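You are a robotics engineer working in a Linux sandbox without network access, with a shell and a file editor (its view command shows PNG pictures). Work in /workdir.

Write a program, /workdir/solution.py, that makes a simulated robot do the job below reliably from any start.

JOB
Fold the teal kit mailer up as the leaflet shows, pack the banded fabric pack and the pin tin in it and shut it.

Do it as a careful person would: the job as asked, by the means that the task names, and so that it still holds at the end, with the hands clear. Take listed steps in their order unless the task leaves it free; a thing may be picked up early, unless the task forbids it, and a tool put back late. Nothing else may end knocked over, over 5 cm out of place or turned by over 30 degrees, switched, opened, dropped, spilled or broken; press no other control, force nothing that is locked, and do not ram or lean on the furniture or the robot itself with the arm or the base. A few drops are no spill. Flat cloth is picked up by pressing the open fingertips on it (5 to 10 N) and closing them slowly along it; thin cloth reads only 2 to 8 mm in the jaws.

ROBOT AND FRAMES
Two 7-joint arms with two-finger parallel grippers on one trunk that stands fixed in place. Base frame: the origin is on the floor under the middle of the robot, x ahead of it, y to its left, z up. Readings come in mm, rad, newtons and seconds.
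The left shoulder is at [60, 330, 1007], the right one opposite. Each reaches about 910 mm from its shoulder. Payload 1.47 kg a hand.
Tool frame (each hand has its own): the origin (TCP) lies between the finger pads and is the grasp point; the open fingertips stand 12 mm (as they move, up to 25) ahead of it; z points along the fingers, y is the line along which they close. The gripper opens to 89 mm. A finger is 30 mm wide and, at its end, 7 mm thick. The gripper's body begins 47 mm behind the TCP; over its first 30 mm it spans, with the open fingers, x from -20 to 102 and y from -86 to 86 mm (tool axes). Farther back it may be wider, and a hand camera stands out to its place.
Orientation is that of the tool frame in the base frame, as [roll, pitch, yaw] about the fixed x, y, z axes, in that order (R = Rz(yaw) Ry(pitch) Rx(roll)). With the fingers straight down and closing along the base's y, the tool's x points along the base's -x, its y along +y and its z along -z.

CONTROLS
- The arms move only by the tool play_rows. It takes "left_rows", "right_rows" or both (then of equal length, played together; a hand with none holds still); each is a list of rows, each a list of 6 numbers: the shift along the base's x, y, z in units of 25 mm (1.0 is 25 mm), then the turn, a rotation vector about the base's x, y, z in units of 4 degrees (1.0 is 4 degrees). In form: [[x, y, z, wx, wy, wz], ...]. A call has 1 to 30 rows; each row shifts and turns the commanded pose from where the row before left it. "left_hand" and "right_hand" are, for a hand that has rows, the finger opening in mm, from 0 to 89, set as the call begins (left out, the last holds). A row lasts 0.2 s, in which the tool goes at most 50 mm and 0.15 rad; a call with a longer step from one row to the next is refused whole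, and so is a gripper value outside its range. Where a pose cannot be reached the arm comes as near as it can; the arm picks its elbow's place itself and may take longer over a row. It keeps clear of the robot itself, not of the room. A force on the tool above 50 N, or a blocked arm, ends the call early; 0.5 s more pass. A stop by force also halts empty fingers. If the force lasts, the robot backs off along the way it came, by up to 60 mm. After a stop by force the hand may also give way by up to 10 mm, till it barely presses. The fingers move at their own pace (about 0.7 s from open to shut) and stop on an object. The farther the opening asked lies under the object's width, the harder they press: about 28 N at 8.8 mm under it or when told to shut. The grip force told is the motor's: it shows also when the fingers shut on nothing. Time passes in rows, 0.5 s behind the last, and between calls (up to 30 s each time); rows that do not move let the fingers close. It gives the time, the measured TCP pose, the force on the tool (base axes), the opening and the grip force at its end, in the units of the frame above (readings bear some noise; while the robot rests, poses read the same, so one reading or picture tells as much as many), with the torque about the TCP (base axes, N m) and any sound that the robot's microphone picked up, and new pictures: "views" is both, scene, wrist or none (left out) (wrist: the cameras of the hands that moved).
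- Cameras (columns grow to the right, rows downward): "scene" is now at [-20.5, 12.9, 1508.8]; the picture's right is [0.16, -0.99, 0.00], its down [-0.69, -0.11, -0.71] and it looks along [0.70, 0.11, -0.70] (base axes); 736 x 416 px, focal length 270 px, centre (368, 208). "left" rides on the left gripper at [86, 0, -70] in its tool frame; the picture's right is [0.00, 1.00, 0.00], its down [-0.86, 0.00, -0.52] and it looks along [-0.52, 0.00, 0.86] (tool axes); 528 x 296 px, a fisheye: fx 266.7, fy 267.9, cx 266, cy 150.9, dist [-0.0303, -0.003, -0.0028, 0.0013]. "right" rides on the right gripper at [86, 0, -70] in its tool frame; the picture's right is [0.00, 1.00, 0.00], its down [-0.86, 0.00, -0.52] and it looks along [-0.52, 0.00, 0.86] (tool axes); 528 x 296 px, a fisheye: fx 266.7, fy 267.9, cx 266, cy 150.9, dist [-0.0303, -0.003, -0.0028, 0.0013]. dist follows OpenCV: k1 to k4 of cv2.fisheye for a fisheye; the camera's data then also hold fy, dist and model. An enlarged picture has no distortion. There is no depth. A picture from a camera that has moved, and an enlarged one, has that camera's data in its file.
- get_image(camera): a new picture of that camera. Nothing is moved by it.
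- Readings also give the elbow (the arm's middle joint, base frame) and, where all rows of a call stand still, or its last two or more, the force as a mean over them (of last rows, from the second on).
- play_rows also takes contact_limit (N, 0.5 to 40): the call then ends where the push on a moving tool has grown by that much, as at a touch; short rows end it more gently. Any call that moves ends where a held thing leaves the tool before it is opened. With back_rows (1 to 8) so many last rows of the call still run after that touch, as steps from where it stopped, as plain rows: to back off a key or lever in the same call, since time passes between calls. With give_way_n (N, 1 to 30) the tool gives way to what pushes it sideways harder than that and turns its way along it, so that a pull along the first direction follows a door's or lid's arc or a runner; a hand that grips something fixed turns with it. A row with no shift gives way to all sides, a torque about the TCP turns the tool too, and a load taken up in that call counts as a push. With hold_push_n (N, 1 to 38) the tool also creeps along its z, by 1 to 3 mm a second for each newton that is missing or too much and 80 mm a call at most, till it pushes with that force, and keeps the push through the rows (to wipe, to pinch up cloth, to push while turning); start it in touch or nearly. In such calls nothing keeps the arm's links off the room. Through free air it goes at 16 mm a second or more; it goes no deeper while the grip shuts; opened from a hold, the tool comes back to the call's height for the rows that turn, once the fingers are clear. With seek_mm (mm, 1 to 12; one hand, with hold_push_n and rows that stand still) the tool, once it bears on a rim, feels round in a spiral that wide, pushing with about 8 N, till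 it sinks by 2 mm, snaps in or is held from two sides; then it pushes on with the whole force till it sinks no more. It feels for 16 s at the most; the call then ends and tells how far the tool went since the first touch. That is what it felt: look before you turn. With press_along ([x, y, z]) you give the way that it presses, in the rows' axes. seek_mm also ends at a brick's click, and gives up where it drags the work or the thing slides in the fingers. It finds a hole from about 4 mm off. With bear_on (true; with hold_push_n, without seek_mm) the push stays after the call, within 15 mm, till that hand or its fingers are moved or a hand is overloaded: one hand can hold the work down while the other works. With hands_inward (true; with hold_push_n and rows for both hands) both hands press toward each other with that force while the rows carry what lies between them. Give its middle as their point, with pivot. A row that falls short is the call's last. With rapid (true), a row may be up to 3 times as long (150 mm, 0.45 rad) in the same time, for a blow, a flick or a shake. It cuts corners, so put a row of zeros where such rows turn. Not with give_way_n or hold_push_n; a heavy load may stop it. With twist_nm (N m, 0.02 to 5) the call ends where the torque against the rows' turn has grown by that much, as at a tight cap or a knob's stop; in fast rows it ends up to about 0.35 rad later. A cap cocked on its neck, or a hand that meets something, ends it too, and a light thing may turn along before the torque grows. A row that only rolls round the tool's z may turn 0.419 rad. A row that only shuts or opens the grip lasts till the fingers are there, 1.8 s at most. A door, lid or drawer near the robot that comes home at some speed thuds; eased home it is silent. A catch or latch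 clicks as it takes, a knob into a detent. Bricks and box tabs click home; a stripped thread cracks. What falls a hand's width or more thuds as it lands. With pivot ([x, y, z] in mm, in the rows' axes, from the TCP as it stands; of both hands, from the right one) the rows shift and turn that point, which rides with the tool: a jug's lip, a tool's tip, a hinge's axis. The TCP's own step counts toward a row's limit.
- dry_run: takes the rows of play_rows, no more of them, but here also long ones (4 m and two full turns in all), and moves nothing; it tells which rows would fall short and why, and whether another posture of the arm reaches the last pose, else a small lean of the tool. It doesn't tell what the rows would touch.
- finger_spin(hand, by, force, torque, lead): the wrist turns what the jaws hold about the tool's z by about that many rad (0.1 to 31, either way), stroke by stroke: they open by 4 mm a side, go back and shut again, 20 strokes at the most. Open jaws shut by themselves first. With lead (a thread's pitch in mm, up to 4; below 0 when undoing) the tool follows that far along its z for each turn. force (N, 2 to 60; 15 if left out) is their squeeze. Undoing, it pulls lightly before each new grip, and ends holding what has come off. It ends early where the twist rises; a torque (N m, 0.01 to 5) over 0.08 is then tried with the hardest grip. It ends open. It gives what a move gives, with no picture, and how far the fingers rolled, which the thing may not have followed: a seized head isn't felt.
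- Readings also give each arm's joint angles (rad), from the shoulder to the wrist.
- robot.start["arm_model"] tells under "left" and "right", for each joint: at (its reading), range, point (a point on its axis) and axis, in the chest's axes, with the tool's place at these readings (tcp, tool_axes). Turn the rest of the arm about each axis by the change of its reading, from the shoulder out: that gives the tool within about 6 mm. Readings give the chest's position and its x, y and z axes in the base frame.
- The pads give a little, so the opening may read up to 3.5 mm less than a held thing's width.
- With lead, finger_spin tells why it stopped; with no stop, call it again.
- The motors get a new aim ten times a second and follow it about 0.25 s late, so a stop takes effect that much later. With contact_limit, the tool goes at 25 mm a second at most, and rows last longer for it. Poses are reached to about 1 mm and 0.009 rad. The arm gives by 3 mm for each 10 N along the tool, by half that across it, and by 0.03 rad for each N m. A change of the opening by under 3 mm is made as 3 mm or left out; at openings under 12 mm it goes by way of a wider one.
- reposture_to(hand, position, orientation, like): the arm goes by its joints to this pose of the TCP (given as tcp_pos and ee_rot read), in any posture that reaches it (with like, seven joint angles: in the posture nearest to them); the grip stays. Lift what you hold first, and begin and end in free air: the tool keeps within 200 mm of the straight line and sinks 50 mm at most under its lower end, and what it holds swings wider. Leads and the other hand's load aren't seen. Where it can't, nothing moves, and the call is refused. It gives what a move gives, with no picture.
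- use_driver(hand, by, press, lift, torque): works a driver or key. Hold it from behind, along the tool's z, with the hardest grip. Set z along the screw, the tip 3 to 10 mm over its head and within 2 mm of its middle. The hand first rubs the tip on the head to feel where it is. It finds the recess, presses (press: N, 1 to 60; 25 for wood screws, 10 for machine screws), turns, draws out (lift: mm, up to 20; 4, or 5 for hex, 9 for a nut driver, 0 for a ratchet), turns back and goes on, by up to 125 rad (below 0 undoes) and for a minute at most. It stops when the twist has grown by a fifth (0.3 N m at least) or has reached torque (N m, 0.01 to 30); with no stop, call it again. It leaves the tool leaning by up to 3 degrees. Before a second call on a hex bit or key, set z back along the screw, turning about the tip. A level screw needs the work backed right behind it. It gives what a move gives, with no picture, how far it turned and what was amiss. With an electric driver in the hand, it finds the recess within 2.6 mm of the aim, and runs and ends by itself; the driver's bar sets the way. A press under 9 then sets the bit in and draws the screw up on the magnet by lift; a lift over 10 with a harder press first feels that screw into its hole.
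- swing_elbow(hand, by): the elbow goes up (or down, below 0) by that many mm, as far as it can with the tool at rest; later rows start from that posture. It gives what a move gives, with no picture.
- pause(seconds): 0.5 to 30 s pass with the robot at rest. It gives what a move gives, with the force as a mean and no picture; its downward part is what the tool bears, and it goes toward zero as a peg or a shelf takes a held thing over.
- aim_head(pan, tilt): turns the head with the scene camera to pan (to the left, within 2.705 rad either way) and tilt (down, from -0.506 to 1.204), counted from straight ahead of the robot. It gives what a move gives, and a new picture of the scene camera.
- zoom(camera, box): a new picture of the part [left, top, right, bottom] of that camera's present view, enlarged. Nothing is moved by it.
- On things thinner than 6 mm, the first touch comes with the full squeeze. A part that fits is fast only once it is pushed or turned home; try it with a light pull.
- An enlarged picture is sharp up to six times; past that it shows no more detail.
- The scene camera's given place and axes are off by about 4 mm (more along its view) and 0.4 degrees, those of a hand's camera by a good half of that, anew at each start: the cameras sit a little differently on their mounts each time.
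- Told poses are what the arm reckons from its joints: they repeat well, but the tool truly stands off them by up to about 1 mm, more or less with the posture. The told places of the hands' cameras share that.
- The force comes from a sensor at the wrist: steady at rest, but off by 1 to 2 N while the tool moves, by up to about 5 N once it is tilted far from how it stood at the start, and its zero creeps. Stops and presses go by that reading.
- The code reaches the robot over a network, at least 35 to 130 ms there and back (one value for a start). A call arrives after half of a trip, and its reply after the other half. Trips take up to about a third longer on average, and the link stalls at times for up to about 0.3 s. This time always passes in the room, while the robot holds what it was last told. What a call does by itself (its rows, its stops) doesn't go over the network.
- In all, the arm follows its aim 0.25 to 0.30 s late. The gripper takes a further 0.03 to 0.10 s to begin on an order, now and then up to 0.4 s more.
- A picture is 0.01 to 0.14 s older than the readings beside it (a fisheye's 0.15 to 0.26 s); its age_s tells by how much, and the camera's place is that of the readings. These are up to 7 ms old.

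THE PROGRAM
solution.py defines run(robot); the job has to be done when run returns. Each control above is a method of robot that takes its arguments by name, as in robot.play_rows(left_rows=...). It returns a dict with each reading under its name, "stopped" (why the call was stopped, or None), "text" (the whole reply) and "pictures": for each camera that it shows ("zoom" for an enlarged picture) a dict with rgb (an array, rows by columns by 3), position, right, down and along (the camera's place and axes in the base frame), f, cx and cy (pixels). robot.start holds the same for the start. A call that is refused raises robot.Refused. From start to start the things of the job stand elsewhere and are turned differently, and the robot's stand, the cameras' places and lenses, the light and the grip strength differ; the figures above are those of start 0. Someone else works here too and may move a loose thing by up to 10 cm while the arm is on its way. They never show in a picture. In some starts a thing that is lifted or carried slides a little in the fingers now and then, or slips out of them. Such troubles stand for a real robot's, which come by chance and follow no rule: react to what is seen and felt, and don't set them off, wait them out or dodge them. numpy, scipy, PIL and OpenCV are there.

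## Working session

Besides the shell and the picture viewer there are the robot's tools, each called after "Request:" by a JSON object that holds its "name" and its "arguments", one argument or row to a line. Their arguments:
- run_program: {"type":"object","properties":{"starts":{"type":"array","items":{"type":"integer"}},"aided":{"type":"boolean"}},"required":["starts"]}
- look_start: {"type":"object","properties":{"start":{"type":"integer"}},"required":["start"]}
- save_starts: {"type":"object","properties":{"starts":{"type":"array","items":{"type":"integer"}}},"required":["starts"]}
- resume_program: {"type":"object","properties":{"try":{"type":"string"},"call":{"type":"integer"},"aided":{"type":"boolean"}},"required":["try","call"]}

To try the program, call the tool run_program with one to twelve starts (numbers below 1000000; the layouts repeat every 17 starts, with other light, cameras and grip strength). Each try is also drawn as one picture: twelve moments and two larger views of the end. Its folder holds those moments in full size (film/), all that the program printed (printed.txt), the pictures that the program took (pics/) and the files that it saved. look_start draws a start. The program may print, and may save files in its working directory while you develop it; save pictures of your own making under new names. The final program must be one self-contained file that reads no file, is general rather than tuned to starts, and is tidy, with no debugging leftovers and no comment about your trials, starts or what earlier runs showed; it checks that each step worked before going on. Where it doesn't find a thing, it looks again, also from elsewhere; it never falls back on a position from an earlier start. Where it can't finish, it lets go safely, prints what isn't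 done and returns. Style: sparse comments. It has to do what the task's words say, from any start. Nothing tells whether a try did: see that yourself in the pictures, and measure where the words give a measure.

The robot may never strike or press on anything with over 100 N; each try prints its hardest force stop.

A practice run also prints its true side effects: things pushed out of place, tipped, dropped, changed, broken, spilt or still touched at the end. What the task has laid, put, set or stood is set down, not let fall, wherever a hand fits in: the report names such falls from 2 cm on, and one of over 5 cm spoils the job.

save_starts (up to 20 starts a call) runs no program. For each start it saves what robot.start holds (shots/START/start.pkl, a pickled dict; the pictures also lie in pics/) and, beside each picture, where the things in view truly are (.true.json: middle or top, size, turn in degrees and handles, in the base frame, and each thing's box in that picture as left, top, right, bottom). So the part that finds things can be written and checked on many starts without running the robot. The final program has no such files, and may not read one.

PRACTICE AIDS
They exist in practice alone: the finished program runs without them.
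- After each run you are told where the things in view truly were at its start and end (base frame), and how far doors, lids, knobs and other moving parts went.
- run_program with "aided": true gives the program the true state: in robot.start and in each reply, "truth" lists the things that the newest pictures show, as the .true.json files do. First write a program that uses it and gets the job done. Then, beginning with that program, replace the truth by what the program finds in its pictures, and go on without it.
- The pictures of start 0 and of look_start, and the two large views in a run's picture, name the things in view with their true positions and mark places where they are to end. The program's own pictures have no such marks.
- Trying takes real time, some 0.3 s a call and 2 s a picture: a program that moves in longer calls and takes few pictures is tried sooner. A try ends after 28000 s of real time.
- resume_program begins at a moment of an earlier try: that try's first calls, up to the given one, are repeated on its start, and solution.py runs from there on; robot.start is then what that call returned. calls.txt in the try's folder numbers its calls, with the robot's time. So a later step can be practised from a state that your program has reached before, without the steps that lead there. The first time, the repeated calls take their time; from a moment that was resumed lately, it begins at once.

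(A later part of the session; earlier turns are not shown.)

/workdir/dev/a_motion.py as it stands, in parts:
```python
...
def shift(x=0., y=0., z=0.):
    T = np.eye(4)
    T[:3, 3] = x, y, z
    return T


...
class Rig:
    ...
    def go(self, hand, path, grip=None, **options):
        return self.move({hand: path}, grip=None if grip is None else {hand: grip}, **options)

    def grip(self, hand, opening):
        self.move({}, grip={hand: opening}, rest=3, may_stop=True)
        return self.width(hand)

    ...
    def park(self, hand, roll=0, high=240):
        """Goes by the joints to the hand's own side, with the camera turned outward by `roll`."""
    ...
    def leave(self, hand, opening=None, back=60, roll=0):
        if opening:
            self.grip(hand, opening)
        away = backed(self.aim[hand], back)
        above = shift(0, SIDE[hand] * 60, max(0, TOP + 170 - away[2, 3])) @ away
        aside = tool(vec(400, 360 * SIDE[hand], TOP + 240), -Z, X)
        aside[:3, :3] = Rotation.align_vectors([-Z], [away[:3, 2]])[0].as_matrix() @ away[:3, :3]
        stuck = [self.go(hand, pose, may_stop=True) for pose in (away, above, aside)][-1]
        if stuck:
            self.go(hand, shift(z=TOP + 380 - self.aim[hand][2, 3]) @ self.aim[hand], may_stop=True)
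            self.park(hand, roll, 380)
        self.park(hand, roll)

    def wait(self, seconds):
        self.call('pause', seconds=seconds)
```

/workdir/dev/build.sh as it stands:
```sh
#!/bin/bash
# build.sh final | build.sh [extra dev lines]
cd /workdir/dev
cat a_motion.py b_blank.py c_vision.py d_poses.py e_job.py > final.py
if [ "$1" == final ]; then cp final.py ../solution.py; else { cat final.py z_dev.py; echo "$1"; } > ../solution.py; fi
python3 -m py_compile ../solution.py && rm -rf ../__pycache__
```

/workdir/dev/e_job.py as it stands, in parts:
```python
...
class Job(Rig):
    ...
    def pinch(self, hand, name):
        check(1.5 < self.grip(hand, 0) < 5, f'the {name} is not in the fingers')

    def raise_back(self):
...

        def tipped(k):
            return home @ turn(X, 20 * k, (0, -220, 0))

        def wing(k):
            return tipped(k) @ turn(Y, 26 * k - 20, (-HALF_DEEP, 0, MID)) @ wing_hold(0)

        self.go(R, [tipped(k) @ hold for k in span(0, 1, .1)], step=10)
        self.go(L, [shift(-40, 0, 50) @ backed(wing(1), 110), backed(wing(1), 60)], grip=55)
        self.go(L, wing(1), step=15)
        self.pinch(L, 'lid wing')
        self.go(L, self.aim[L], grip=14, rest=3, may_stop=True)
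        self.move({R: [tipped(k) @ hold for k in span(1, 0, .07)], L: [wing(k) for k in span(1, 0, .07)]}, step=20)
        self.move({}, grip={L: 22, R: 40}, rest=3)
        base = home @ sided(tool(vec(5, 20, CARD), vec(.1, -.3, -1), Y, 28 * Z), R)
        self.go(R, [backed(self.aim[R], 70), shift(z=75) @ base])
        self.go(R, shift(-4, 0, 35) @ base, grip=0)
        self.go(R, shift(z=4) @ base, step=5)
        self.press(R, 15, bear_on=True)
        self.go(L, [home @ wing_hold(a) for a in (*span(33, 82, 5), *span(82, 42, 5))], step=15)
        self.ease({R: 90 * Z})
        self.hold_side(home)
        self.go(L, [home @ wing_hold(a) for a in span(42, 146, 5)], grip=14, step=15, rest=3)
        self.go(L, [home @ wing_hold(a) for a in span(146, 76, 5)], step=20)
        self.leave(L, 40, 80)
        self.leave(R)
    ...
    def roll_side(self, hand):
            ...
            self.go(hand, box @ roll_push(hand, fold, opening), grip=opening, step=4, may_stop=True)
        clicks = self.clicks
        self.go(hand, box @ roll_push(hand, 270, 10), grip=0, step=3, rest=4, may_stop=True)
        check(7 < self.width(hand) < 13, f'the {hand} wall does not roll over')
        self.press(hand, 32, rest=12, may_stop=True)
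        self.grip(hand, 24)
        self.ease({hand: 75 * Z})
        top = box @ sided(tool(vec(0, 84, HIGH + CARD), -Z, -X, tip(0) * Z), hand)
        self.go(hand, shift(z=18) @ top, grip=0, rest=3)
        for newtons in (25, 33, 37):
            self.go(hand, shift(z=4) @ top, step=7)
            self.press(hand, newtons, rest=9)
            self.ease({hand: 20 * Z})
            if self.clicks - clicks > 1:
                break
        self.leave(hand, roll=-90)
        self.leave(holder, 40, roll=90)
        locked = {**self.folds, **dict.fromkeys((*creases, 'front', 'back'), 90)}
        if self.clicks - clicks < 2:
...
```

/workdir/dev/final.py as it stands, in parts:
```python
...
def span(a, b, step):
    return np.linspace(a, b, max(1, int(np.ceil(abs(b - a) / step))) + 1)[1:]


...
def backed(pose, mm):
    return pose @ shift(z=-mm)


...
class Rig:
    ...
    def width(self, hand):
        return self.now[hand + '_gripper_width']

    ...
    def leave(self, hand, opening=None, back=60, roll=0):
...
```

```bash
cd /workdir/runs; grep -n -B6 -A4 "50 N\|above 50\|stopped in row.*force on the tool rose\|too high" 061_start134/log.txt | grep -v STATE | cut -c1-260 | head -30; echo; grep -B8 -A12 Trouble 061_start110/log.txt | grep -v STATE| cut -c1-220; echo;  grep -B8 -A3 Trouble 061_start150/log.txt | grep -v STATE| cut -c1-220; grep "reach 55" 061_start147/log.txt
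```

```text
71-   = match teal reach 220 -> [ 597.3 -109.7  740. ] yaw 62.0 fit 0.182 (5.6s)
72-   = match teal reach 120 -> [ 597.3 -109.2  740. ] yaw 62.0 fit 0.214 (1.7s)
73-   = match teal reach 6 -> [ 597.3 -109.2  740. ] yaw 62.0 fit 0.214 (0.1s)
74-   > #44 box [ 597.3 -109.2] 62.0 err [-0.7 -0.2] 0.0 est  | 
75-#45 t83 _run_code.slide_blank l p[623.   8. 775.] F[-0.  0. -0.] w0.0 r p[ 624. -188.  775.] F[ 0.  0. -0.] w0.0 
76-#46 t85 _run_code.slide_blank l p[624.   8. 770.] F[-3.  3.  8.] w0.0 r p[ 625. -187.  770.] F[-2. -1.  7.] w0.0 
77:#47 t86 _run_code.slide_blank l p[616.  13. 771.] F[-0. -0.  1.] w0.0 r p[ 619. -184.  771.] F[ 0. -1.  2.] w0.0   !! stops so far: 1, the hardest at 50 N | stopped in row 3 (right hand): the force on the tool passed its limit at 50 N (the readings are from
78:#48 t87 slide_blank.ease l p[616.  13. 811.] F[ 0.  0. -0.] w0.0 r p[ 618. -182.  810.] F[ 0.  0. -0.] w0.0   !! stops so far: 1, the hardest at 50 N
79:#49 t91 slide_blank.stand_off l p[339. 470. 999.] F[ 0. -0. -0.] w0.0 r p[ 340. -471. 1000.] F[ 0.  0. -0.] w0.0   !! stops so far: 1, the hardest at 50 N
80-   = match teal reach 120 -> [ 594.3 -107.   740. ] yaw 62.6 fit 0.210 (1.7s)
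81-   = match teal reach 6 -> [ 594.3 -107.   740. ] yaw 62.6 fit 0.210 (0.1s)
82-   > #50 box [ 594.3 -107. ] 62.6 err [ 0.3 -1. ] -0.4 est  | 
83:#51 t97 _run_code.slide_blank l p[620.  11. 774.] F[-0.  0. -0.] w0.0 r p[ 621. -186.  774.] F[ 0.  0. -0.] w0.0   !! stops so far: 1, the hardest at 50 N
84:#52 t98 _run_code.slide_blank l p[620.  11. 770.] F[-3.  2.  9.] w0.0 r p[ 622. -187.  769.] F[-3. -2.  8.] w0.0   !! stops so far: 1, the hardest at 50 N
85:#53 t101 _run_code.slide_blank l p[526.  66. 770.] F[ 2. -1.  7.] w0.0 r p[ 528. -132.  770.] F[ 3. -3.  7.] w0.0   !! stops so far: 1, the hardest at 50 N
86:#54 t103 slide_blank.ease l p[523.  67. 804.] F[ 0.  0. -0.] w0.0 r p[ 523. -129.  805.] F[ 0. -0.  0.] w0.0   !! stops so far: 1, the hardest at 50 N
87:#55 t106 slide_blank.stand_off l p[ 339.  470. 1000.] F[-0.  0.  0.] w0.0 r p[ 340. -470.  999.] F[-0.  0. -0.] w0.0   !! stops so far: 1, the hardest at 50 N
88-   = match teal reach 120 -> [521.1 -58.3 740. ] yaw 63.0 fit 0.207 (1.6s)
89-   = match teal reach 6 -> [521.1 -58.3 740. ] yaw 63.0 fit 0.207 (0.1s)
90-   > #56 box [521.1 -58.3] 63.0 err [ 0.1 -0.3] -0.0 est  | 
91:#57 t111 _run_code.slide_blank l p[531.  62. 775.] F[0. 0. 0.] w0.0 r p[ 560. -132.  774.] F[-0.  0. -0.] w0.0   !! stops so far: 1, the hardest at 50 N
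92:#58 t113 _run_code.slide_blank l p[531.  62. 770.] F[-2.  2.  8.] w0.0 r p[ 560. -134.  770.] F[-2. -2.  9.] w0.0   !! stops so far: 1, the hardest at 50 N
93:#59 t117 _run_code.slide_blank l p[511.  86. 770.] F[-0.  0.  6.] w0.0 r p[408. -76. 770.] F[ 3. -2.  7.] w0.0   !! stops so far: 1, the hardest at 50 N
94:#60 t119 slide_blank.ease l p[508.  88. 806.] F[ 0. -0. -0.] w0.0 r p[404. -76. 806.] F[-0.  0. -0.] w0.0   !! stops so far: 1, the hardest at 50 N
95:#61 t122 slide_blank.stand_off l p[ 340.  470. 1000.] F[0. 0. 0.] w0.0 r p[ 339. -470.  999.] F[ 0. -0. -0.] w0.0   !! stops so far: 1, the hardest at 50 N
96-   = match teal reach 120 -> [482.2 -39.  740. ] yaw 53.3 fit 0.220 (1.6s)
97-   = match teal reach 6 -> [482.2 -39.  740. ] yaw 53.3 fit 0.220 (0.1s)
98-   > #62 box [482.2 -39. ] 53.3 err [ 0.2 -0. ] 0.3 est  | 
99:#63 t127 _run_code.slide_blank l p[502.  82. 776.] F[-0.  0.  0.] w0.0 r p[ 515. -111.  774.] F[-0.  0. -0.] w0.0   !! stops so far: 1, the hardest at 50 N
100:#64 t129 _run_code.slide_blank l p[502.  82. 768.] F[-4.  2.  9.] w0.0 r p[ 516. -112.  770.] F[-3. -2.  9.] w0.0   !! stops so far: 1, the hardest at 50 N

#403 t862 hold_down.press r p[468. -97. 824.] F[-9. -4. 25.] w0.0 
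#404 t868 _run_code.fold_tuck l p[509.  13. 904.] F[-1.  2.  3.] w2.9 
#405 t870 _run_code.fold_tuck l p[514.  12. 934.] F[0. 4. 5.] w2.9 
#406 t873 fold_tuck.grip l p[512.  13. 935.] F[0. 1. 1.] w26.0 
#407 t876 _run_code.fold_tuck l p[ 541.   12. 1077.] F[ 1.  1. -0.] w26.0 
#408 t877 fold_tuck.leave l p[ 541.   12. 1077.] F[0. 1. 0.] w26.0 
#409 t878 fold_tuck.leave l p[ 541.   71. 1077.] F[1. 1. 0.] w26.0 
#410 t882 fold_tuck.leave l p[401. 361. 981.] F[1. 0. 0.] w26.0 
Trouble: reposture_to was refused: it found no way there; nothing moved
#412 t883 leave.grip l p[402. 361. 981.] F[1. 1. 1.] w42.1 
#413 t884 let_go.leave l p[ 401.  361. 1041.] F[1. 1. 0.] w42.1 
#414 t885 let_go.leave l p[ 402.  421. 1041.] F[1. 1. 0.] w42.1 
#415 t886 let_go.leave l p[401. 361. 981.] F[1. 1. 1.] w42.1 
#416 t890 leave.park l p[400. 360. 980.] F[1. 0. 0.] w42.1   !! dq [-2.  -1.   2.1  0.  -0.5 -0.1 -1. ] from [401. 361. 981.]
#417 t891 leave.grip r p[471. -97. 816.] F[ 2. -2.  6.] w17.9 
#418 t892 let_go.leave r p[ 466. -138.  856.] F[ 0. -1. -1.] w16.1 
#419 t893 let_go.leave r p[ 466. -197.  898.] F[ 1. -1. -0.] w16.1 
#420 t895 let_go.leave r p[ 400. -361.  969.] F[ 0. -0. -0.] w16.1 
#421 t896 leave.park r p[ 400. -360.  980.] F[ 0. -0. -0.] w16.1 
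   = match teal reach 120 -> [483.5   4.4 740. ] yaw -1.0 fit 0.124 (1.0s)
   = match teal reach 6 -> [483.    2.3 740. ] yaw -2.3 fit 0.189 (0.1s)

#129 t311 raise_back.hold_front r p[376. -67. 837.] F[0. 0. 0.] w40.1 
#130 t313 raise_back.hold_front r p[385. -47. 786.] F[ 0.  0. -0.] w40.1 
#131 t314 pinch.grip r p[385. -47. 786.] F[ 1. -0.  0.] w2.9 
#132 t315 raise_back.hold_front r p[415. -46. 786.] F[ 0. -0.  0.] w2.9 
#133 t318 _run_code.raise_back r p[415. -71. 844.] F[ 1.  0. -0.] w5.1 
#134 t322 _run_code.raise_back l p[654. 156. 853.] F[-0.  1. -0.] w55.3 
#135 t324 _run_code.raise_back l p[664. 100. 831.] F[0. 1. 0.] w55.3 
#136 t325 pinch.grip l p[664. 101. 832.] F[0. 1. 0.] w0.0 
Trouble: the lid wing is not in the fingers
#137 t327 leave.grip l p[664. 101. 832.] F[0. 1. 0.] w16.0 
#138 t328 let_go.leave l p[653. 156. 852.] F[-0.  0.  0.] w16.0 
#139 t329 let_go.leave l p[653. 215. 910.] F[ 0.  1. -0.] w16.0 
   = match pink reach 55 -> [486.5  29.2 743. ] yaw -0.6 fit 0.423 (0.2s)
   = match label reach 55 -> [483.5 -35.8 743. ] yaw -1.0 fit 0.577 (0.1s)
```

```bash
cd /workdir/runs; grep -oh "hardest at [0-9]* N" 0[456]*/log.txt | sort | uniq -c; for d in 056_* 060_* 061_*; do echo -n "${d#*start}: "; grep "> #.* box" $d/log.txt | grep "rtop" | tail -1 | grep -o "[lr]top=[0-9]*" | tr '\n' ' '; grep "roll_side.press" $d/log.txt | grep "w[0-9]*\.[0-9]" | sed 's/.*p\[[^]]* \([0-9]*\)\.\] F.* w\([0-9.]*\).*/\1(\2)/' | tr '\n' ' '; echo; done; awk '/== #.* roll_side \(.left/{p=1} /== .* lift_side/{p=0} p' 061_start153/log.txt | grep -v "STATE\|= match" | sed -n '20,36p' | cut -c1-170
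```

```text
   1638 hardest at 50 N
17: ltop=90 rtop=93 772(9.2) 830(0.0) 773(9.2) 829(0.0) 
18: ltop=92 rtop=93 777(9.2) 829(0.0) 778(9.2) 830(0.0) 
22: ltop=91 rtop=93 768(9.1) 830(0.0) 768(9.1) 829(0.0) 
23: ltop=90 rtop=93 768(9.2) 830(0.0) 767(9.2) 829(0.0) 
25: ltop=90 rtop=93 779(9.2) 829(0.0) 779(9.2) 829(0.0) 
26: ltop=90 rtop=93 776(9.3) 830(0.0) 776(9.3) 830(0.0) 
27: ltop=91 rtop=93 779(9.1) 829(0.0) 779(9.1) 830(0.0) 
28: ltop=92 rtop=93 779(9.3) 830(0.0) 779(9.3) 829(0.0) 
29: ltop=90 rtop=92 768(9.3) 829(0.0) 768(9.3) 829(0.0) 
30: ltop=90 rtop=93 780(9.3) 830(0.0) 778(9.6) 830(0.0) 
32: ltop=92 rtop=93 779(9.2) 830(0.0) 780(9.2) 829(0.0) 
33: ltop=92 rtop=93 779(9.2) 829(0.0) 778(9.5) 829(0.0) 
102: ltop=90 rtop=93 778(9.3) 830(0.0) 768(9.6) 830(0.0) 
109: ltop=89 rtop=93 779(9.2) 830(0.0) 780(9.6) 829(0.0) 
113: ltop=90 rtop=92 779(9.3) 830(0.0) 780(9.3) 830(0.0) 
138: ltop=90 rtop=93 775(9.2) 830(0.0) 776(9.6) 830(0.0) 
143: ltop=92 rtop=93 768(9.2) 830(0.0) 768(9.2) 829(0.0) 
146: ltop=92 rtop=93 776(9.2) 830(0.0) 778(9.2) 830(0.0) 
156: ltop=90 rtop=93 778(9.2) 830(0.0) 778(9.2) 830(0.0) 
157: ltop=92 rtop=93 779(9.1) 830(0.0) 779(9.7) 828(0.0) 
100: ltop=90 rtop=93 779(9.2) 829(0.0) 779(9.2) 830(0.0) 
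102: ltop=88 rtop=78 779(9.3) 830(0.0) 768(9.6) 826(9.6) 
110: ltop=91 rtop=92 779(9.1) 830(0.0) 778(9.1) 830(0.0) 
111: ltop=91 rtop=93 778(9.5) 830(0.0) 779(9.2) 829(0.0) 
117: ltop=92 rtop=93 776(9.2) 830(0.0) 768(9.7) 829(0.0) 
130: ltop=91 rtop=93 771(9.1) 830(0.0) 773(9.1) 829(0.0) 
134: ltop=90 rtop=93 779(9.2) 830(0.0) 779(9.2) 829(0.0) 
144: ltop=91 rtop=93 775(9.3) 830(0.0) 776(9.3) 830(0.0) 
147: ltop=92 rtop=93 774(9.2) 830(0.0) 772(9.2) 829(0.0) 
150: ltop=92 rtop=93 776(9.1) 829(0.0) 777(9.1) 830(0.0) 
153: ltop=86 rtop=93 779(9.1) 830(0.0) 780(9.6) 829(0.0) 
154: ltop=89 rtop=93 780(9.2) 830(0.0) 779(9.2) 829(0.0) 
#233 t533 _run_code.roll_side l p[503.  75. 824.] F[0. 0. 3.] w54.1 
#234 t535 _run_code.roll_side l p[507.  70. 810.] F[-0.  1.  3.] w51.5 
#235 t536 _run_code.roll_side l p[508.  69. 796.] F[ 0. -1.  2.] w46.8 
#236 t538 _run_code.roll_side l p[508.  74. 784.] F[ 0. -1.  2.] w40.0 
#237 t539 _run_code.roll_side l p[507.  76. 777.] F[ 1. -1.  1.] w31.2 
#238 t541 _run_code.roll_side l p[508.  84. 779.] F[ 0. -3.  2.] w9.1 
#239 t544 roll_side.press l p[508.  83. 779.] F[-12.   5.  33.] w9.1 
#240 t546 roll_side.grip l p[509.  83. 778.] F[ 0. -0.  0.] w24.4 
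#241 t548 roll_side.ease l p[507.  84. 838.] F[ 0.  0. -0.] w24.4 
#242 t549 _run_code.roll_side l p[507.  85. 849.] F[0. 0. 0.] w0.0 
#243 t550 _run_code.roll_side l p[507.  84. 835.] F[0. 0. 0.] w0.0 
#244 t553 roll_side.press l p[508.  83. 830.] F[-8.  4. 25.] w0.0   !! heard: click, click
#245 t554 roll_side.ease l p[507.  85. 837.] F[ 0.  0. -0.] w0.0 
#246 t555 roll_side.leave l p[506.  85. 896.] F[ 0.  0. -0.] w0.0 
#247 t556 roll_side.leave l p[507. 145. 910.] F[ 0. -0. -0.] w0.0 
#248 t558 roll_side.leave l p[400. 359. 981.] F[ 0. -0.  0.] w0.0 
#249 t560 leave.park l p[400. 360. 980.] F[ 0. -0.  0.] w0.0 
```

```bash
cd /workdir/dev; cp e_job.py old/e_job_061.py; python3 - <<'E'
s=open('e_job.py').read()
old="""        self.go(hand, shift(z=18) @ top, grip=0, rest=3)
        for newtons in (25, 33, 37):
"""
assert old in s
s=s.replace(old,"""        self.go(hand, shift(z=20) @ top)
        self.grip(hand, 0)
        for newtons in (30, 37):
""")
open('e_job.py','w').write(s)
s=open('a_motion.py').read()
old="""            self.park(hand, roll, 380)
        self.park(hand, roll)
"""
assert old in s
s=s.replace(old,"""            self.park(hand, roll, 380)
        try:
            self.park(hand, roll)
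        except Trouble:
            self.park(hand)
""")
open('a_motion.py','w').write(s)
E
./build.sh ""; grep -v "STATE\|= match" ../runs/061_start150/log.txt | awk '/== .* raise_back/{p=1} /== .* crease_back/{p=0} p' | cut -c1-200 | head -50
```

```text
== #125 raise_back ()
#126 t305 raise_back.park l p[400. 359. 980.] F[-0.  0. -0.] w0.0 
#127 t307 hold_front.park r p[ 400. -360.  980.] F[0. 0. 0.] w0.0   !! dq [-1.1 -0.6  0.8 -0.1  0.7  0.4  0.9] from [ 400. -360.  980.]
   > #128 box [448.  -2.] -0.1 err [-1.  0.] -0.1 est fro=81 | fro=82
#129 t311 raise_back.hold_front r p[376. -67. 837.] F[0. 0. 0.] w40.1 
#130 t313 raise_back.hold_front r p[385. -47. 786.] F[ 0.  0. -0.] w40.1 
#131 t314 pinch.grip r p[385. -47. 786.] F[ 1. -0.  0.] w2.9 
#132 t315 raise_back.hold_front r p[415. -46. 786.] F[ 0. -0.  0.] w2.9 
#133 t318 _run_code.raise_back r p[415. -71. 844.] F[ 1.  0. -0.] w5.1 
#134 t322 _run_code.raise_back l p[654. 156. 853.] F[-0.  1. -0.] w55.3 
#135 t324 _run_code.raise_back l p[664. 100. 831.] F[0. 1. 0.] w55.3 
#136 t325 pinch.grip l p[664. 101. 832.] F[0. 1. 0.] w0.0 
Trouble: the lid wing is not in the fingers
#137 t327 leave.grip l p[664. 101. 832.] F[0. 1. 0.] w16.0 
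#138 t328 let_go.leave l p[653. 156. 852.] F[-0.  0.  0.] w16.0 
#139 t329 let_go.leave l p[653. 215. 910.] F[ 0.  1. -0.] w16.0 
#140 t332 let_go.leave l p[399. 361. 981.] F[-1.  0. -1.] w16.0 
#141 t336 leave.park l p[400. 361. 980.] F[ 0.  0. -1.] w16.0   !! dq [ 0.9  0.  -0.8  0.  -0.4 -0.  -3. ] from [399. 361. 981.]
#142 t337 leave.grip r p[415. -71. 844.] F[ 0. -0.  0.] w18.8 
#143 t338 let_go.leave r p[ 407. -111.  889.] F[ 0. -0.  0.] w18.8 
#144 t339 let_go.leave r p[ 408. -171.  911.] F[ 0. -1.  0.] w18.8 
#145 t341 let_go.leave r p[ 401. -360.  981.] F[0. 0. 0.] w18.8 
#146 t343 leave.park r p[ 400. -360.  979.] F[ 0. -0.  0.] w18.8   !! dq [ 1.2  0.7 -0.8  0.1 -0.7 -0.5 -0.9] from [ 401. -360.  981.]
   > #147 box [482.6 -31.3] -3.2 err [-1.4 -0.3] -0.2 est  | fro=76
#148 t346 hold_front.park r p[ 401. -360.  980.] F[ 0. -0.  0.] w18.8   !! dq [-1.1 -0.6  0.8 -0.1  0.7  0.4  0.9] from [ 400. -360.  979.]
   > #149 box [482.6 -31.8] -3.2 err [-1.4 -0.8] -0.2 est fro=76 | fro=76
#150 t350 fetch.hold_front r p[400. -93. 835.] F[0. 0. 0.] w40.1 
#151 t352 fetch.hold_front r p[414. -73. 785.] F[0. 0. 0.] w40.1 
#152 t353 pinch.grip r p[414. -73. 785.] F[ 0. -0.  0.] w2.9 
#153 t355 fetch.hold_front r p[413. -44. 786.] F[ 0. -0.  0.] w2.9 
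#154 t356 leave.grip r p[413. -45. 786.] F[0. 0. 0.] w40.1 
#155 t357 fetch.leave r p[404. -67. 841.] F[ 0. -0.  0.] w40.1 
#156 t358 fetch.leave r p[ 404. -128.  911.] F[0. 0. 1.] w40.1 
#157 t360 fetch.leave r p[ 400. -360.  981.] F[-0.  0. -0.] w40.1 
#158 t362 leave.park r p[ 400. -359.  980.] F[ 0. -0.  0.] w40.1   !! dq [ 1.   0.5 -0.7  0.1 -0.6 -0.3 -1. ] from [ 400. -360.  981.]
#159 t366 raise_back.park l p[400. 360. 980.] F[-0.  0. -1.] w16.0 
#160 t368 hold_front.park r p[ 401. -360.  980.] F[-0.  0.  0.] w40.1   !! dq [-1.1 -0.6  0.7 -0.1  0.7  0.4  0.9] from [ 400. -360.  980.]
   > #161 box [476.    0.8] 0.2 err [-1.  -0.2] 0.2 est fro=80 | fro=81
#162 t371 raise_back.hold_front r p[402. -65. 836.] F[-0.  0.  0.] w40.1 
#163 t373 raise_back.hold_front r p[412. -44. 785.] F[ 0.  0. -0.] w40.1 
#164 t374 pinch.grip r p[412. -44. 786.] F[1. 0. 1.] w2.9 
#165 t375 raise_back.hold_front r p[414. -46. 786.] F[0. 0. 1.] w2.9 
#166 t378 _run_code.raise_back r p[415. -72. 844.] F[-0.  0.  0.] w2.9 
#167 t381 _run_code.raise_back l p[654. 156. 852.] F[0. 1. 0.] w54.7 
#168 t383 _run_code.raise_back l p[664. 100. 831.] F[0. 1. 0.] w54.7 
#169 t384 pinch.grip l p[663. 100. 831.] F[0. 1. 0.] w2.9 
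#170 t386 _run_code.raise_back l p[664. 101. 831.] F[-0.  1.  1.] w14.1 
#171 t390 _run_code.raise_back l p[651. 113. 826.] F[0. 1. 0.] w14.1 r p[414. -45. 787.] F[0. 0. 0.] w2.9 
#172 t391 _run_code.raise_back l p[651. 113. 826.] F[0. 1. 1.] w22.0 r p[414. -45. 786.] F[-0.  0.  0.] w40.1 
#173 t393 _run_code.raise_back r p[479. -28. 844.] F[-0. -0. -0.] w40.1 
```

View /workdir/runs/061_start147/film.png

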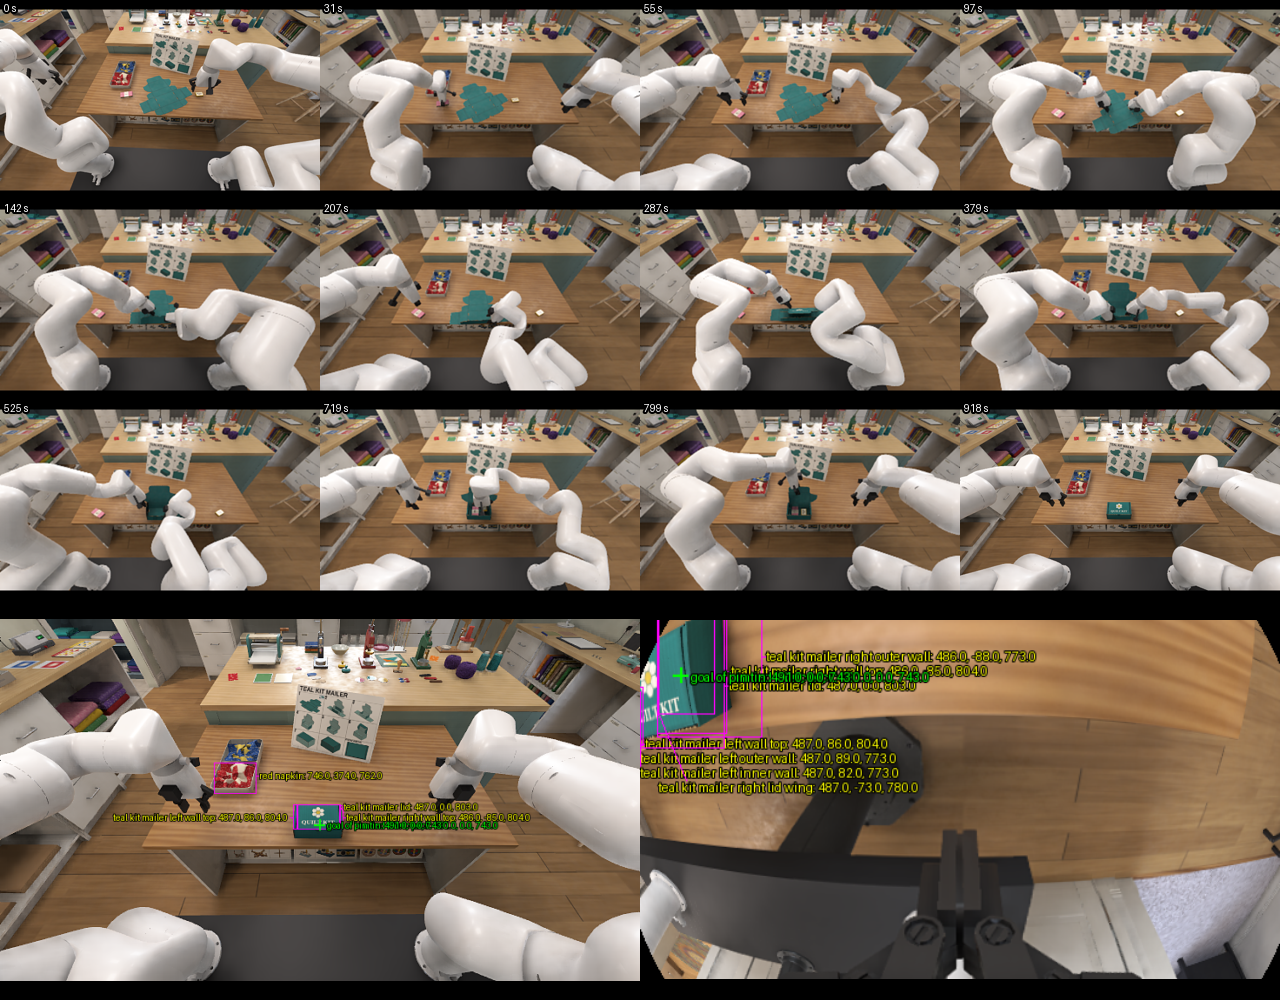

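```bash
cd /workdir/dev; python3 - <<'E'
s=open('e_job.py').read()
old="""        self.go(L, [shift(-40, 0, 50) @ backed(wing(1), 110), backed(wing(1), 60)], grip=55)
        self.go(L, wing(1), step=15)
        self.pinch(L, 'lid wing')
"""
assert old in s
s=s.replace(old,"""        try:
            self.go(L, [shift(-40, 0, 50) @ backed(wing(1), 110), backed(wing(1), 60)], grip=55)
            self.go(L, wing(1), step=15)
            self.pinch(L, 'lid wing')
        except Trouble:
            self.leave(L, 40)
            if self.width(R) > 1.5:
                self.go(R, [tipped(k) @ hold for k in span(1, 0, .1)], contact_limit=5, may_stop=True)
            raise
""")
open('e_job.py','w').write(s)
E
./build.sh ""; cd ../runs; grep -h "Trouble" 052_*/log.txt 056_*/log.txt 060_*/log.txt 061_*/log.txt | cut -c1-110 | sort | uniq -c; grep -l "held thing left" 056_*/log.txt 060_*/log.txt 061_*/log.txt | while read f; do grep -H "held thing left" $f | grep -v "roll_side\|steer_lid"; done | cut -c1-200
```

```text
      1 Trouble: reposture_to was refused: it found no way there; nothing moved
      1 Trouble: stopped in row 10 (right hand): the held thing left the tool; the commanded pose is now the measured 
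      3 Trouble: stopped in row 5 (right hand): the force on the tool changed by as much as was asked; the commanded p
      2 Trouble: stopped in row 5 (right hand): the held thing left the tool; the commanded pose is now the measured o
      3 Trouble: the front wall is not in the fingers
      1 Trouble: the lid does not stay shut
      1 Trouble: the lid wing is not in the fingers
      4 Trouble: the pin tin has been moved
      3 Trouble: the pin tin is not in the fingers
056_start17/log.txt:#107 t252 raise_back.leave r p[ 507. -211.  805.] F[-0.  0. -0.] w72.1   !! stopped in row 2 (right hand): the held thing left the tool; the commanded pose is now the measured one
056_start17/log.txt:#127 t323 crease_back.leave r p[ 506. -212.  807.] F[-0.  1. -0.] w72.1   !! stopped in row 2 (right hand): the held thing left the tool; the commanded pose is now the measured one
056_start18/log.txt:#132 t298 raise_back.leave r p[ 478. -213.  804.] F[ 1.  0. -1.] w72.0   !! stopped in row 2 (right hand): the held thing left the tool; the commanded pose is now the measured one
056_start18/log.txt:#152 t370 crease_back.leave r p[ 479. -212.  805.] F[ 0. -1. -1.] w72.0   !! stopped in row 2 (right hand): the held thing left the tool; the commanded pose is now the measured one
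056_start22/log.txt:#137 t323 raise_back.leave r p[ 477. -205.  794.] F[-0. -1.  1.] w70.3   !! stopped in row 2 (right hand): the held thing left the tool; the commanded pose is now the measured one
056_start22/log.txt:#157 t395 crease_back.leave r p[ 481. -210.  801.] F[ 0. -1.  0.] w62.4   !! stopped in row 2 (right hand): the held thing left the tool; the commanded pose is now the measured one
056_start23/log.txt:#150 t345 raise_back.leave r p[ 478. -205.  794.] F[0. 0. 0.] w69.6   !! stopped in row 2 (right hand): the held thing left the tool; the commanded pose is now the measured one
056_start23/log.txt:#170 t416 crease_back.leave r p[ 479. -208.  794.] F[0. 0. 0.] w72.3   !! stopped in row 2 (right hand): the held thing left the tool; the commanded pose is now the measured one
056_start25/log.txt:#107 t245 raise_back.leave r p[ 477. -213.  806.] F[ 0.  0. -0.] w71.2   !! stopped in row 2 (right hand): the held thing left the tool; the commanded pose is now the measured one
056_start25/log.txt:#127 t315 crease_back.leave r p[ 478. -214.  807.] F[ 0.  1. -0.] w71.2   !! stopped in row 2 (right hand): the held thing left the tool; the commanded pose is now the measured one
056_start26/log.txt:#131 t284 raise_back.leave r p[ 477. -212.  807.] F[-0. -0.  0.] w70.4   !! stopped in row 2 (right hand): the held thing left the tool; the commanded pose is now the measured one
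056_start26/log.txt:#151 t353 crease_back.leave r p[ 478. -215.  806.] F[-1. -0. -0.] w70.4   !! stopped in row 2 (right hand): the held thing left the tool; the commanded pose is now the measured one
056_start27/log.txt:#119 t284 raise_back.leave r p[ 478. -212.  807.] F[ 0. -0.  0.] w71.5   !! stopped in row 2 (right hand): the held thing left the tool; the commanded pose is now the measured one
056_start27/log.txt:#139 t353 crease_back.leave r p[ 479. -215.  806.] F[ 1. -0.  0.] w71.5   !! stopped in row 2 (right hand): the held thing left the tool; the commanded pose is now the measured one
056_start28/log.txt:#113 t273 raise_back.leave r p[ 478. -208.  800.] F[-1.  0. -0.] w71.6   !! stopped in row 2 (right hand): the held thing left the tool; the commanded pose is now the measured one
056_start28/log.txt:#133 t344 crease_back.leave r p[ 481. -210.  800.] F[-1.  0. -0.] w71.6   !! stopped in row 2 (right hand): the held thing left the tool; the commanded pose is now the measured one
056_start29/log.txt:#109 t242 _run_code.raise_back r p[415. -71. 844.] F[ 0. -0. -0.] w0.0   !! stopped in row 10 (right hand): the held thing left the tool; the commanded pose is now the measured one
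056_start29/log.txt:Trouble: stopped in row 10 (right hand): the held thing left the tool; the commanded pose is now the measured one
056_start29/log.txt:#161 t352 raise_back.leave r p[ 478. -208.  800.] F[-0.  0.  0.] w72.5   !! stopped in row 2 (right hand): the held thing left the tool; the commanded pose is now the measured one
056_start29/log.txt:#181 t425 crease_back.leave r p[ 479. -208.  794.] F[ 0.  0. -0.] w66.7   !! stopped in row 2 (right hand): the held thing left the tool; the commanded pose is now the measured one
056_start30/log.txt:#131 t309 raise_back.leave r p[ 477. -206.  793.] F[ 1.  1. -2.] w72.3   !! stopped in row 2 (right hand): the held thing left the tool; the commanded pose is now the measured one
056_start30/log.txt:#151 t381 crease_back.leave r p[ 478. -208.  793.] F[ 1.  1. -1.] w71.7   !! stopped in row 2 (right hand): the held thing left the tool; the commanded pose is now the measured one
056_start32/log.txt:#125 t300 raise_back.leave r p[ 477. -205.  793.] F[-0.  1. -2.] w70.0   !! stopped in row 2 (right hand): the held thing left the tool; the commanded pose is now the measured one
056_start32/log.txt:#145 t373 crease_back.leave r p[ 477. -208.  798.] F[-1.  1. -1.] w71.7   !! stopped in row 2 (right hand): the held thing left the tool; the commanded pose is now the measured one
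056_start33/log.txt:#119 t272 raise_back.leave r p[ 477. -212.  807.] F[ 0.  0. -0.] w71.6   !! stopped in row 2 (right hand): the held thing left the tool; the commanded pose is now the measured one
056_start33/log.txt:#139 t341 crease_back.leave r p[ 477. -209.  798.] F[-0.  0. -0.] w71.6   !! stopped in row 2 (right hand): the held thing left the tool; the commanded pose is now the measured one
060_start102/log.txt:#113 t276 raise_back.leave r p[ 507. -205.  792.] F[-0.  1. -0.] w71.3   !! stopped in row 2 (right hand): the held thing left the tool; the commanded pose is now the measured one
060_start102/log.txt:#133 t350 crease_back.leave r p[ 505. -212.  806.] F[-0.  1. -0.] w71.3   !! stopped in row 2 (right hand): the held thing left the tool; the commanded pose is now the measured on
060_start109/log.txt:#107 t250 raise_back.leave r p[ 478. -206.  794.] F[ 1.  1. -1.] w72.9   !! stopped in row 2 (right hand): the held thing left the tool; the commanded pose is now the measured one
060_start109/log.txt:#127 t320 crease_back.leave r p[ 480. -216.  807.] F[ 1.  1. -1.] w72.3   !! stopped in row 2 (right hand): the held thing left the tool; the commanded pose is now the measured on
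060_start113/log.txt:#113 t266 raise_back.leave r p[ 478. -213.  806.] F[-1.  0. -1.] w72.0   !! stopped in row 2 (right hand): the held thing left the tool; the commanded pose is now the measured one
060_start113/log.txt:#133 t336 crease_back.leave r p[ 478. -213.  806.] F[-1.  0. -1.] w72.0   !! stopped in row 2 (right hand): the held thing left the tool; the commanded pose is now the measured on
060_start138/log.txt:#116 t278 raise_back.leave r p[ 478. -211.  806.] F[ 1. -1.  0.] w71.2   !! stopped in row 2 (right hand): the held thing left the tool; the commanded pose is now the measured one
060_start138/log.txt:#136 t351 crease_back.leave r p[ 481. -208.  794.] F[ 0. -1.  0.] w71.2   !! stopped in row 2 (right hand): the held thing left the tool; the commanded pose is now the measured on
060_start143/log.txt:#107 t254 raise_back.leave r p[ 478. -209.  800.] F[0. 0. 0.] w70.7   !! stopped in row 2 (right hand): the held thing left the tool; the commanded pose is now the measured one
060_start143/log.txt:#127 t323 crease_back.leave r p[ 477. -207.  793.] F[ 0. -0.  0.] w70.7   !! stopped in row 2 (right hand): the held thing left the tool; the commanded pose is now the measured on
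060_start146/log.txt:#125 t298 raise_back.leave r p[ 477. -205.  793.] F[-1.  1.  0.] w71.2   !! stopped in row 2 (right hand): the held thing left the tool; the commanded pose is now the measured one
060_start146/log.txt:#145 t368 crease_back.leave r p[ 477. -216.  807.] F[-1.  0.  0.] w71.6   !! stopped in row 2 (right hand): the held thing left the tool; the commanded pose is now the measured on
060_start156/log.txt:#125 t296 raise_back.leave r p[ 478. -206.  794.] F[ 0.  0. -0.] w70.4   !! stopped in row 2 (right hand): the held thing left the tool; the commanded pose is now the measured one
060_start156/log.txt:#145 t366 crease_back.leave r p[ 478. -206.  793.] F[ 1.  0. -0.] w71.6   !! stopped in row 2 (right hand): the held thing left the tool; the commanded pose is now the measured on
060_start157/log.txt:#143 t332 raise_back.leave r p[ 478. -212.  806.] F[-0.  0. -0.] w72.0   !! stopped in row 2 (right hand): the held thing left the tool; the commanded pose is now the measured one
060_start157/log.txt:#163 t403 crease_back.leave r p[ 480. -214.  807.] F[-0.  0. -1.] w72.0   !! stopped in row 2 (right hand): the held thing left the tool; the commanded pose is now the measured on
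061_start100/log.txt:#131 t308 raise_back.leave r p[ 477. -209.  800.] F[-0.  0. -0.] w71.1   !! stopped in row 2 (right hand): the held thing left the tool; the commanded pose is now the measured one
061_start100/log.txt:#151 t378 crease_back.leave r p[ 478. -212.  807.] F[0. 0. 0.] w70.7   !! stopped in row 2 (right hand): the held thing left the tool; the commanded pose is now the measured one
061_start102/log.txt:#113 t279 raise_back.leave r p[ 509. -213.  804.] F[-1.  1. -1.] w71.6   !! stopped in row 2 (right hand): the held thing left the tool; the commanded pose is now the measured one
061_start102/log.txt:#133 t351 crease_back.leave r p[ 508. -212.  805.] F[-1.  2. -0.] w71.6   !! stopped in row 2 (right hand): the held thing left the tool; the commanded pose is now the measured on
061_start110/log.txt:#107 t256 raise_back.leave r p[ 476. -211.  807.] F[ 0. -1. -0.] w71.5   !! stopped in row 2 (right hand): the held thing left the tool; the commanded pose is now the measured one
061_start110/log.txt:#127 t328 crease_back.leave r p[ 478. -216.  807.] F[ 0. -1. -0.] w71.2   !! stopped in row 2 (right hand): the held thing left the tool; the commanded pose is now the measured on
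061_start111/log.txt:#113 t265 raise_back.leave r p[ 479. -206.  794.] F[ 0.  1. -0.] w71.7   !! stopped in row 2 (right hand): the held thing left the tool; the commanded pose is now the measured one
061_start111/log.txt:#133 t334 crease_back.leave r p[ 480. -211.  799.] F[ 1.  0. -0.] w71.7   !! stopped in row 2 (right hand): the held thing left the tool; the commanded pose is now the measured on
061_start117/log.txt:#131 t321 raise_back.leave r p[ 476. -205.  795.] F[ 0. -0.  0.] w74.4   !! stopped in row 2 (right hand): the held thing left the tool; the commanded pose is now the measured one
061_start117/log.txt:#151 t395 crease_back.leave r p[ 477. -210.  801.] F[ 0. -0.  0.] w70.4   !! stopped in row 2 (right hand): the held thing left the tool; the commanded pose is now the measured on
061_start130/log.txt:#113 t270 raise_back.leave r p[ 478. -212.  806.] F[ 0. -0.  0.] w70.3   !! stopped in row 2 (right hand): the held thing left the tool; the commanded pose is now the measured one
061_start130/log.txt:#133 t339 crease_back.leave r p[ 477. -214.  806.] F[ 0. -0. -1.] w70.3   !! stopped in row 2 (right hand): the held thing left the tool; the commanded pose is now the measured on
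061_start134/log.txt:#137 t324 raise_back.leave r p[ 477. -202.  787.] F[-0. -0.  0.] w71.3   !! stops so far: 1, the hardest at 50 N | stopped in row 2 (right hand): the held thing left the tool; the
061_start134/log.txt:#157 t392 crease_back.leave r p[ 478. -212.  802.] F[-0.  0. -0.] w71.3   !! stops so far: 1, the hardest at 50 N | stopped in row 2 (right hand): the held thing left the tool; th
061_start144/log.txt:#125 t281 raise_back.leave r p[ 477. -213.  808.] F[-1.  0.  0.] w77.2   !! stopped in row 2 (right hand): the held thing left the tool; the commanded pose is now the measured one
061_start144/log.txt:#145 t350 crease_back.leave r p[ 478. -214.  807.] F[-1.  0.  1.] w71.9   !! stopped in row 2 (right hand): the held thing left the tool; the commanded pose is now the measured on
061_start147/log.txt:#113 t264 raise_back.leave r p[ 478. -212.  807.] F[0. 0. 0.] w71.2   !! stopped in row 2 (right hand): the held thing left the tool; the commanded pose is now the measured one
061_start147/log.txt:#133 t335 crease_back.leave r p[ 479. -215.  807.] F[0. 0. 0.] w71.2   !! stopped in row 2 (right hand): the held thing left the tool; the commanded pose is now the measured one
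061_start150/log.txt:#188 t428 raise_back.leave r p[ 476. -207.  795.] F[ 0.  0. -1.] w72.0   !! stopped in row 2 (right hand): the held thing left the tool; the commanded pose is now the measured one
061_start150/log.txt:#208 t499 crease_back.leave r p[ 478. -214.  806.] F[ 0.  0. -0.] w72.0   !! stopped in row 2 (right hand): the held thing left the tool; the commanded pose is now the measured on
061_start153/log.txt:#113 t269 raise_back.leave r p[ 507. -211.  806.] F[ 1.  0. -0.] w71.5   !! stopped in row 2 (right hand): the held thing left the tool; the commanded pose is now the measured one
061_start153/log.txt:#133 t338 crease_back.leave r p[ 507. -215.  807.] F[0. 0. 0.] w71.5   !! stopped in row 2 (right hand): the held thing left the tool; the commanded pose is now the measured one
061_start154/log.txt:#113 t274 raise_back.leave r p[ 477. -212.  806.] F[0. 0. 0.] w71.7   !! stopped in row 2 (right hand): the held thing left the tool; the commanded pose is now the measured one
061_start154/log.txt:#133 t346 crease_back.leave r p[ 479. -214.  806.] F[-0. -0.  0.] w71.7   !! stopped in row 2 (right hand): the held thing left the tool; the commanded pose is now the measured on
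```

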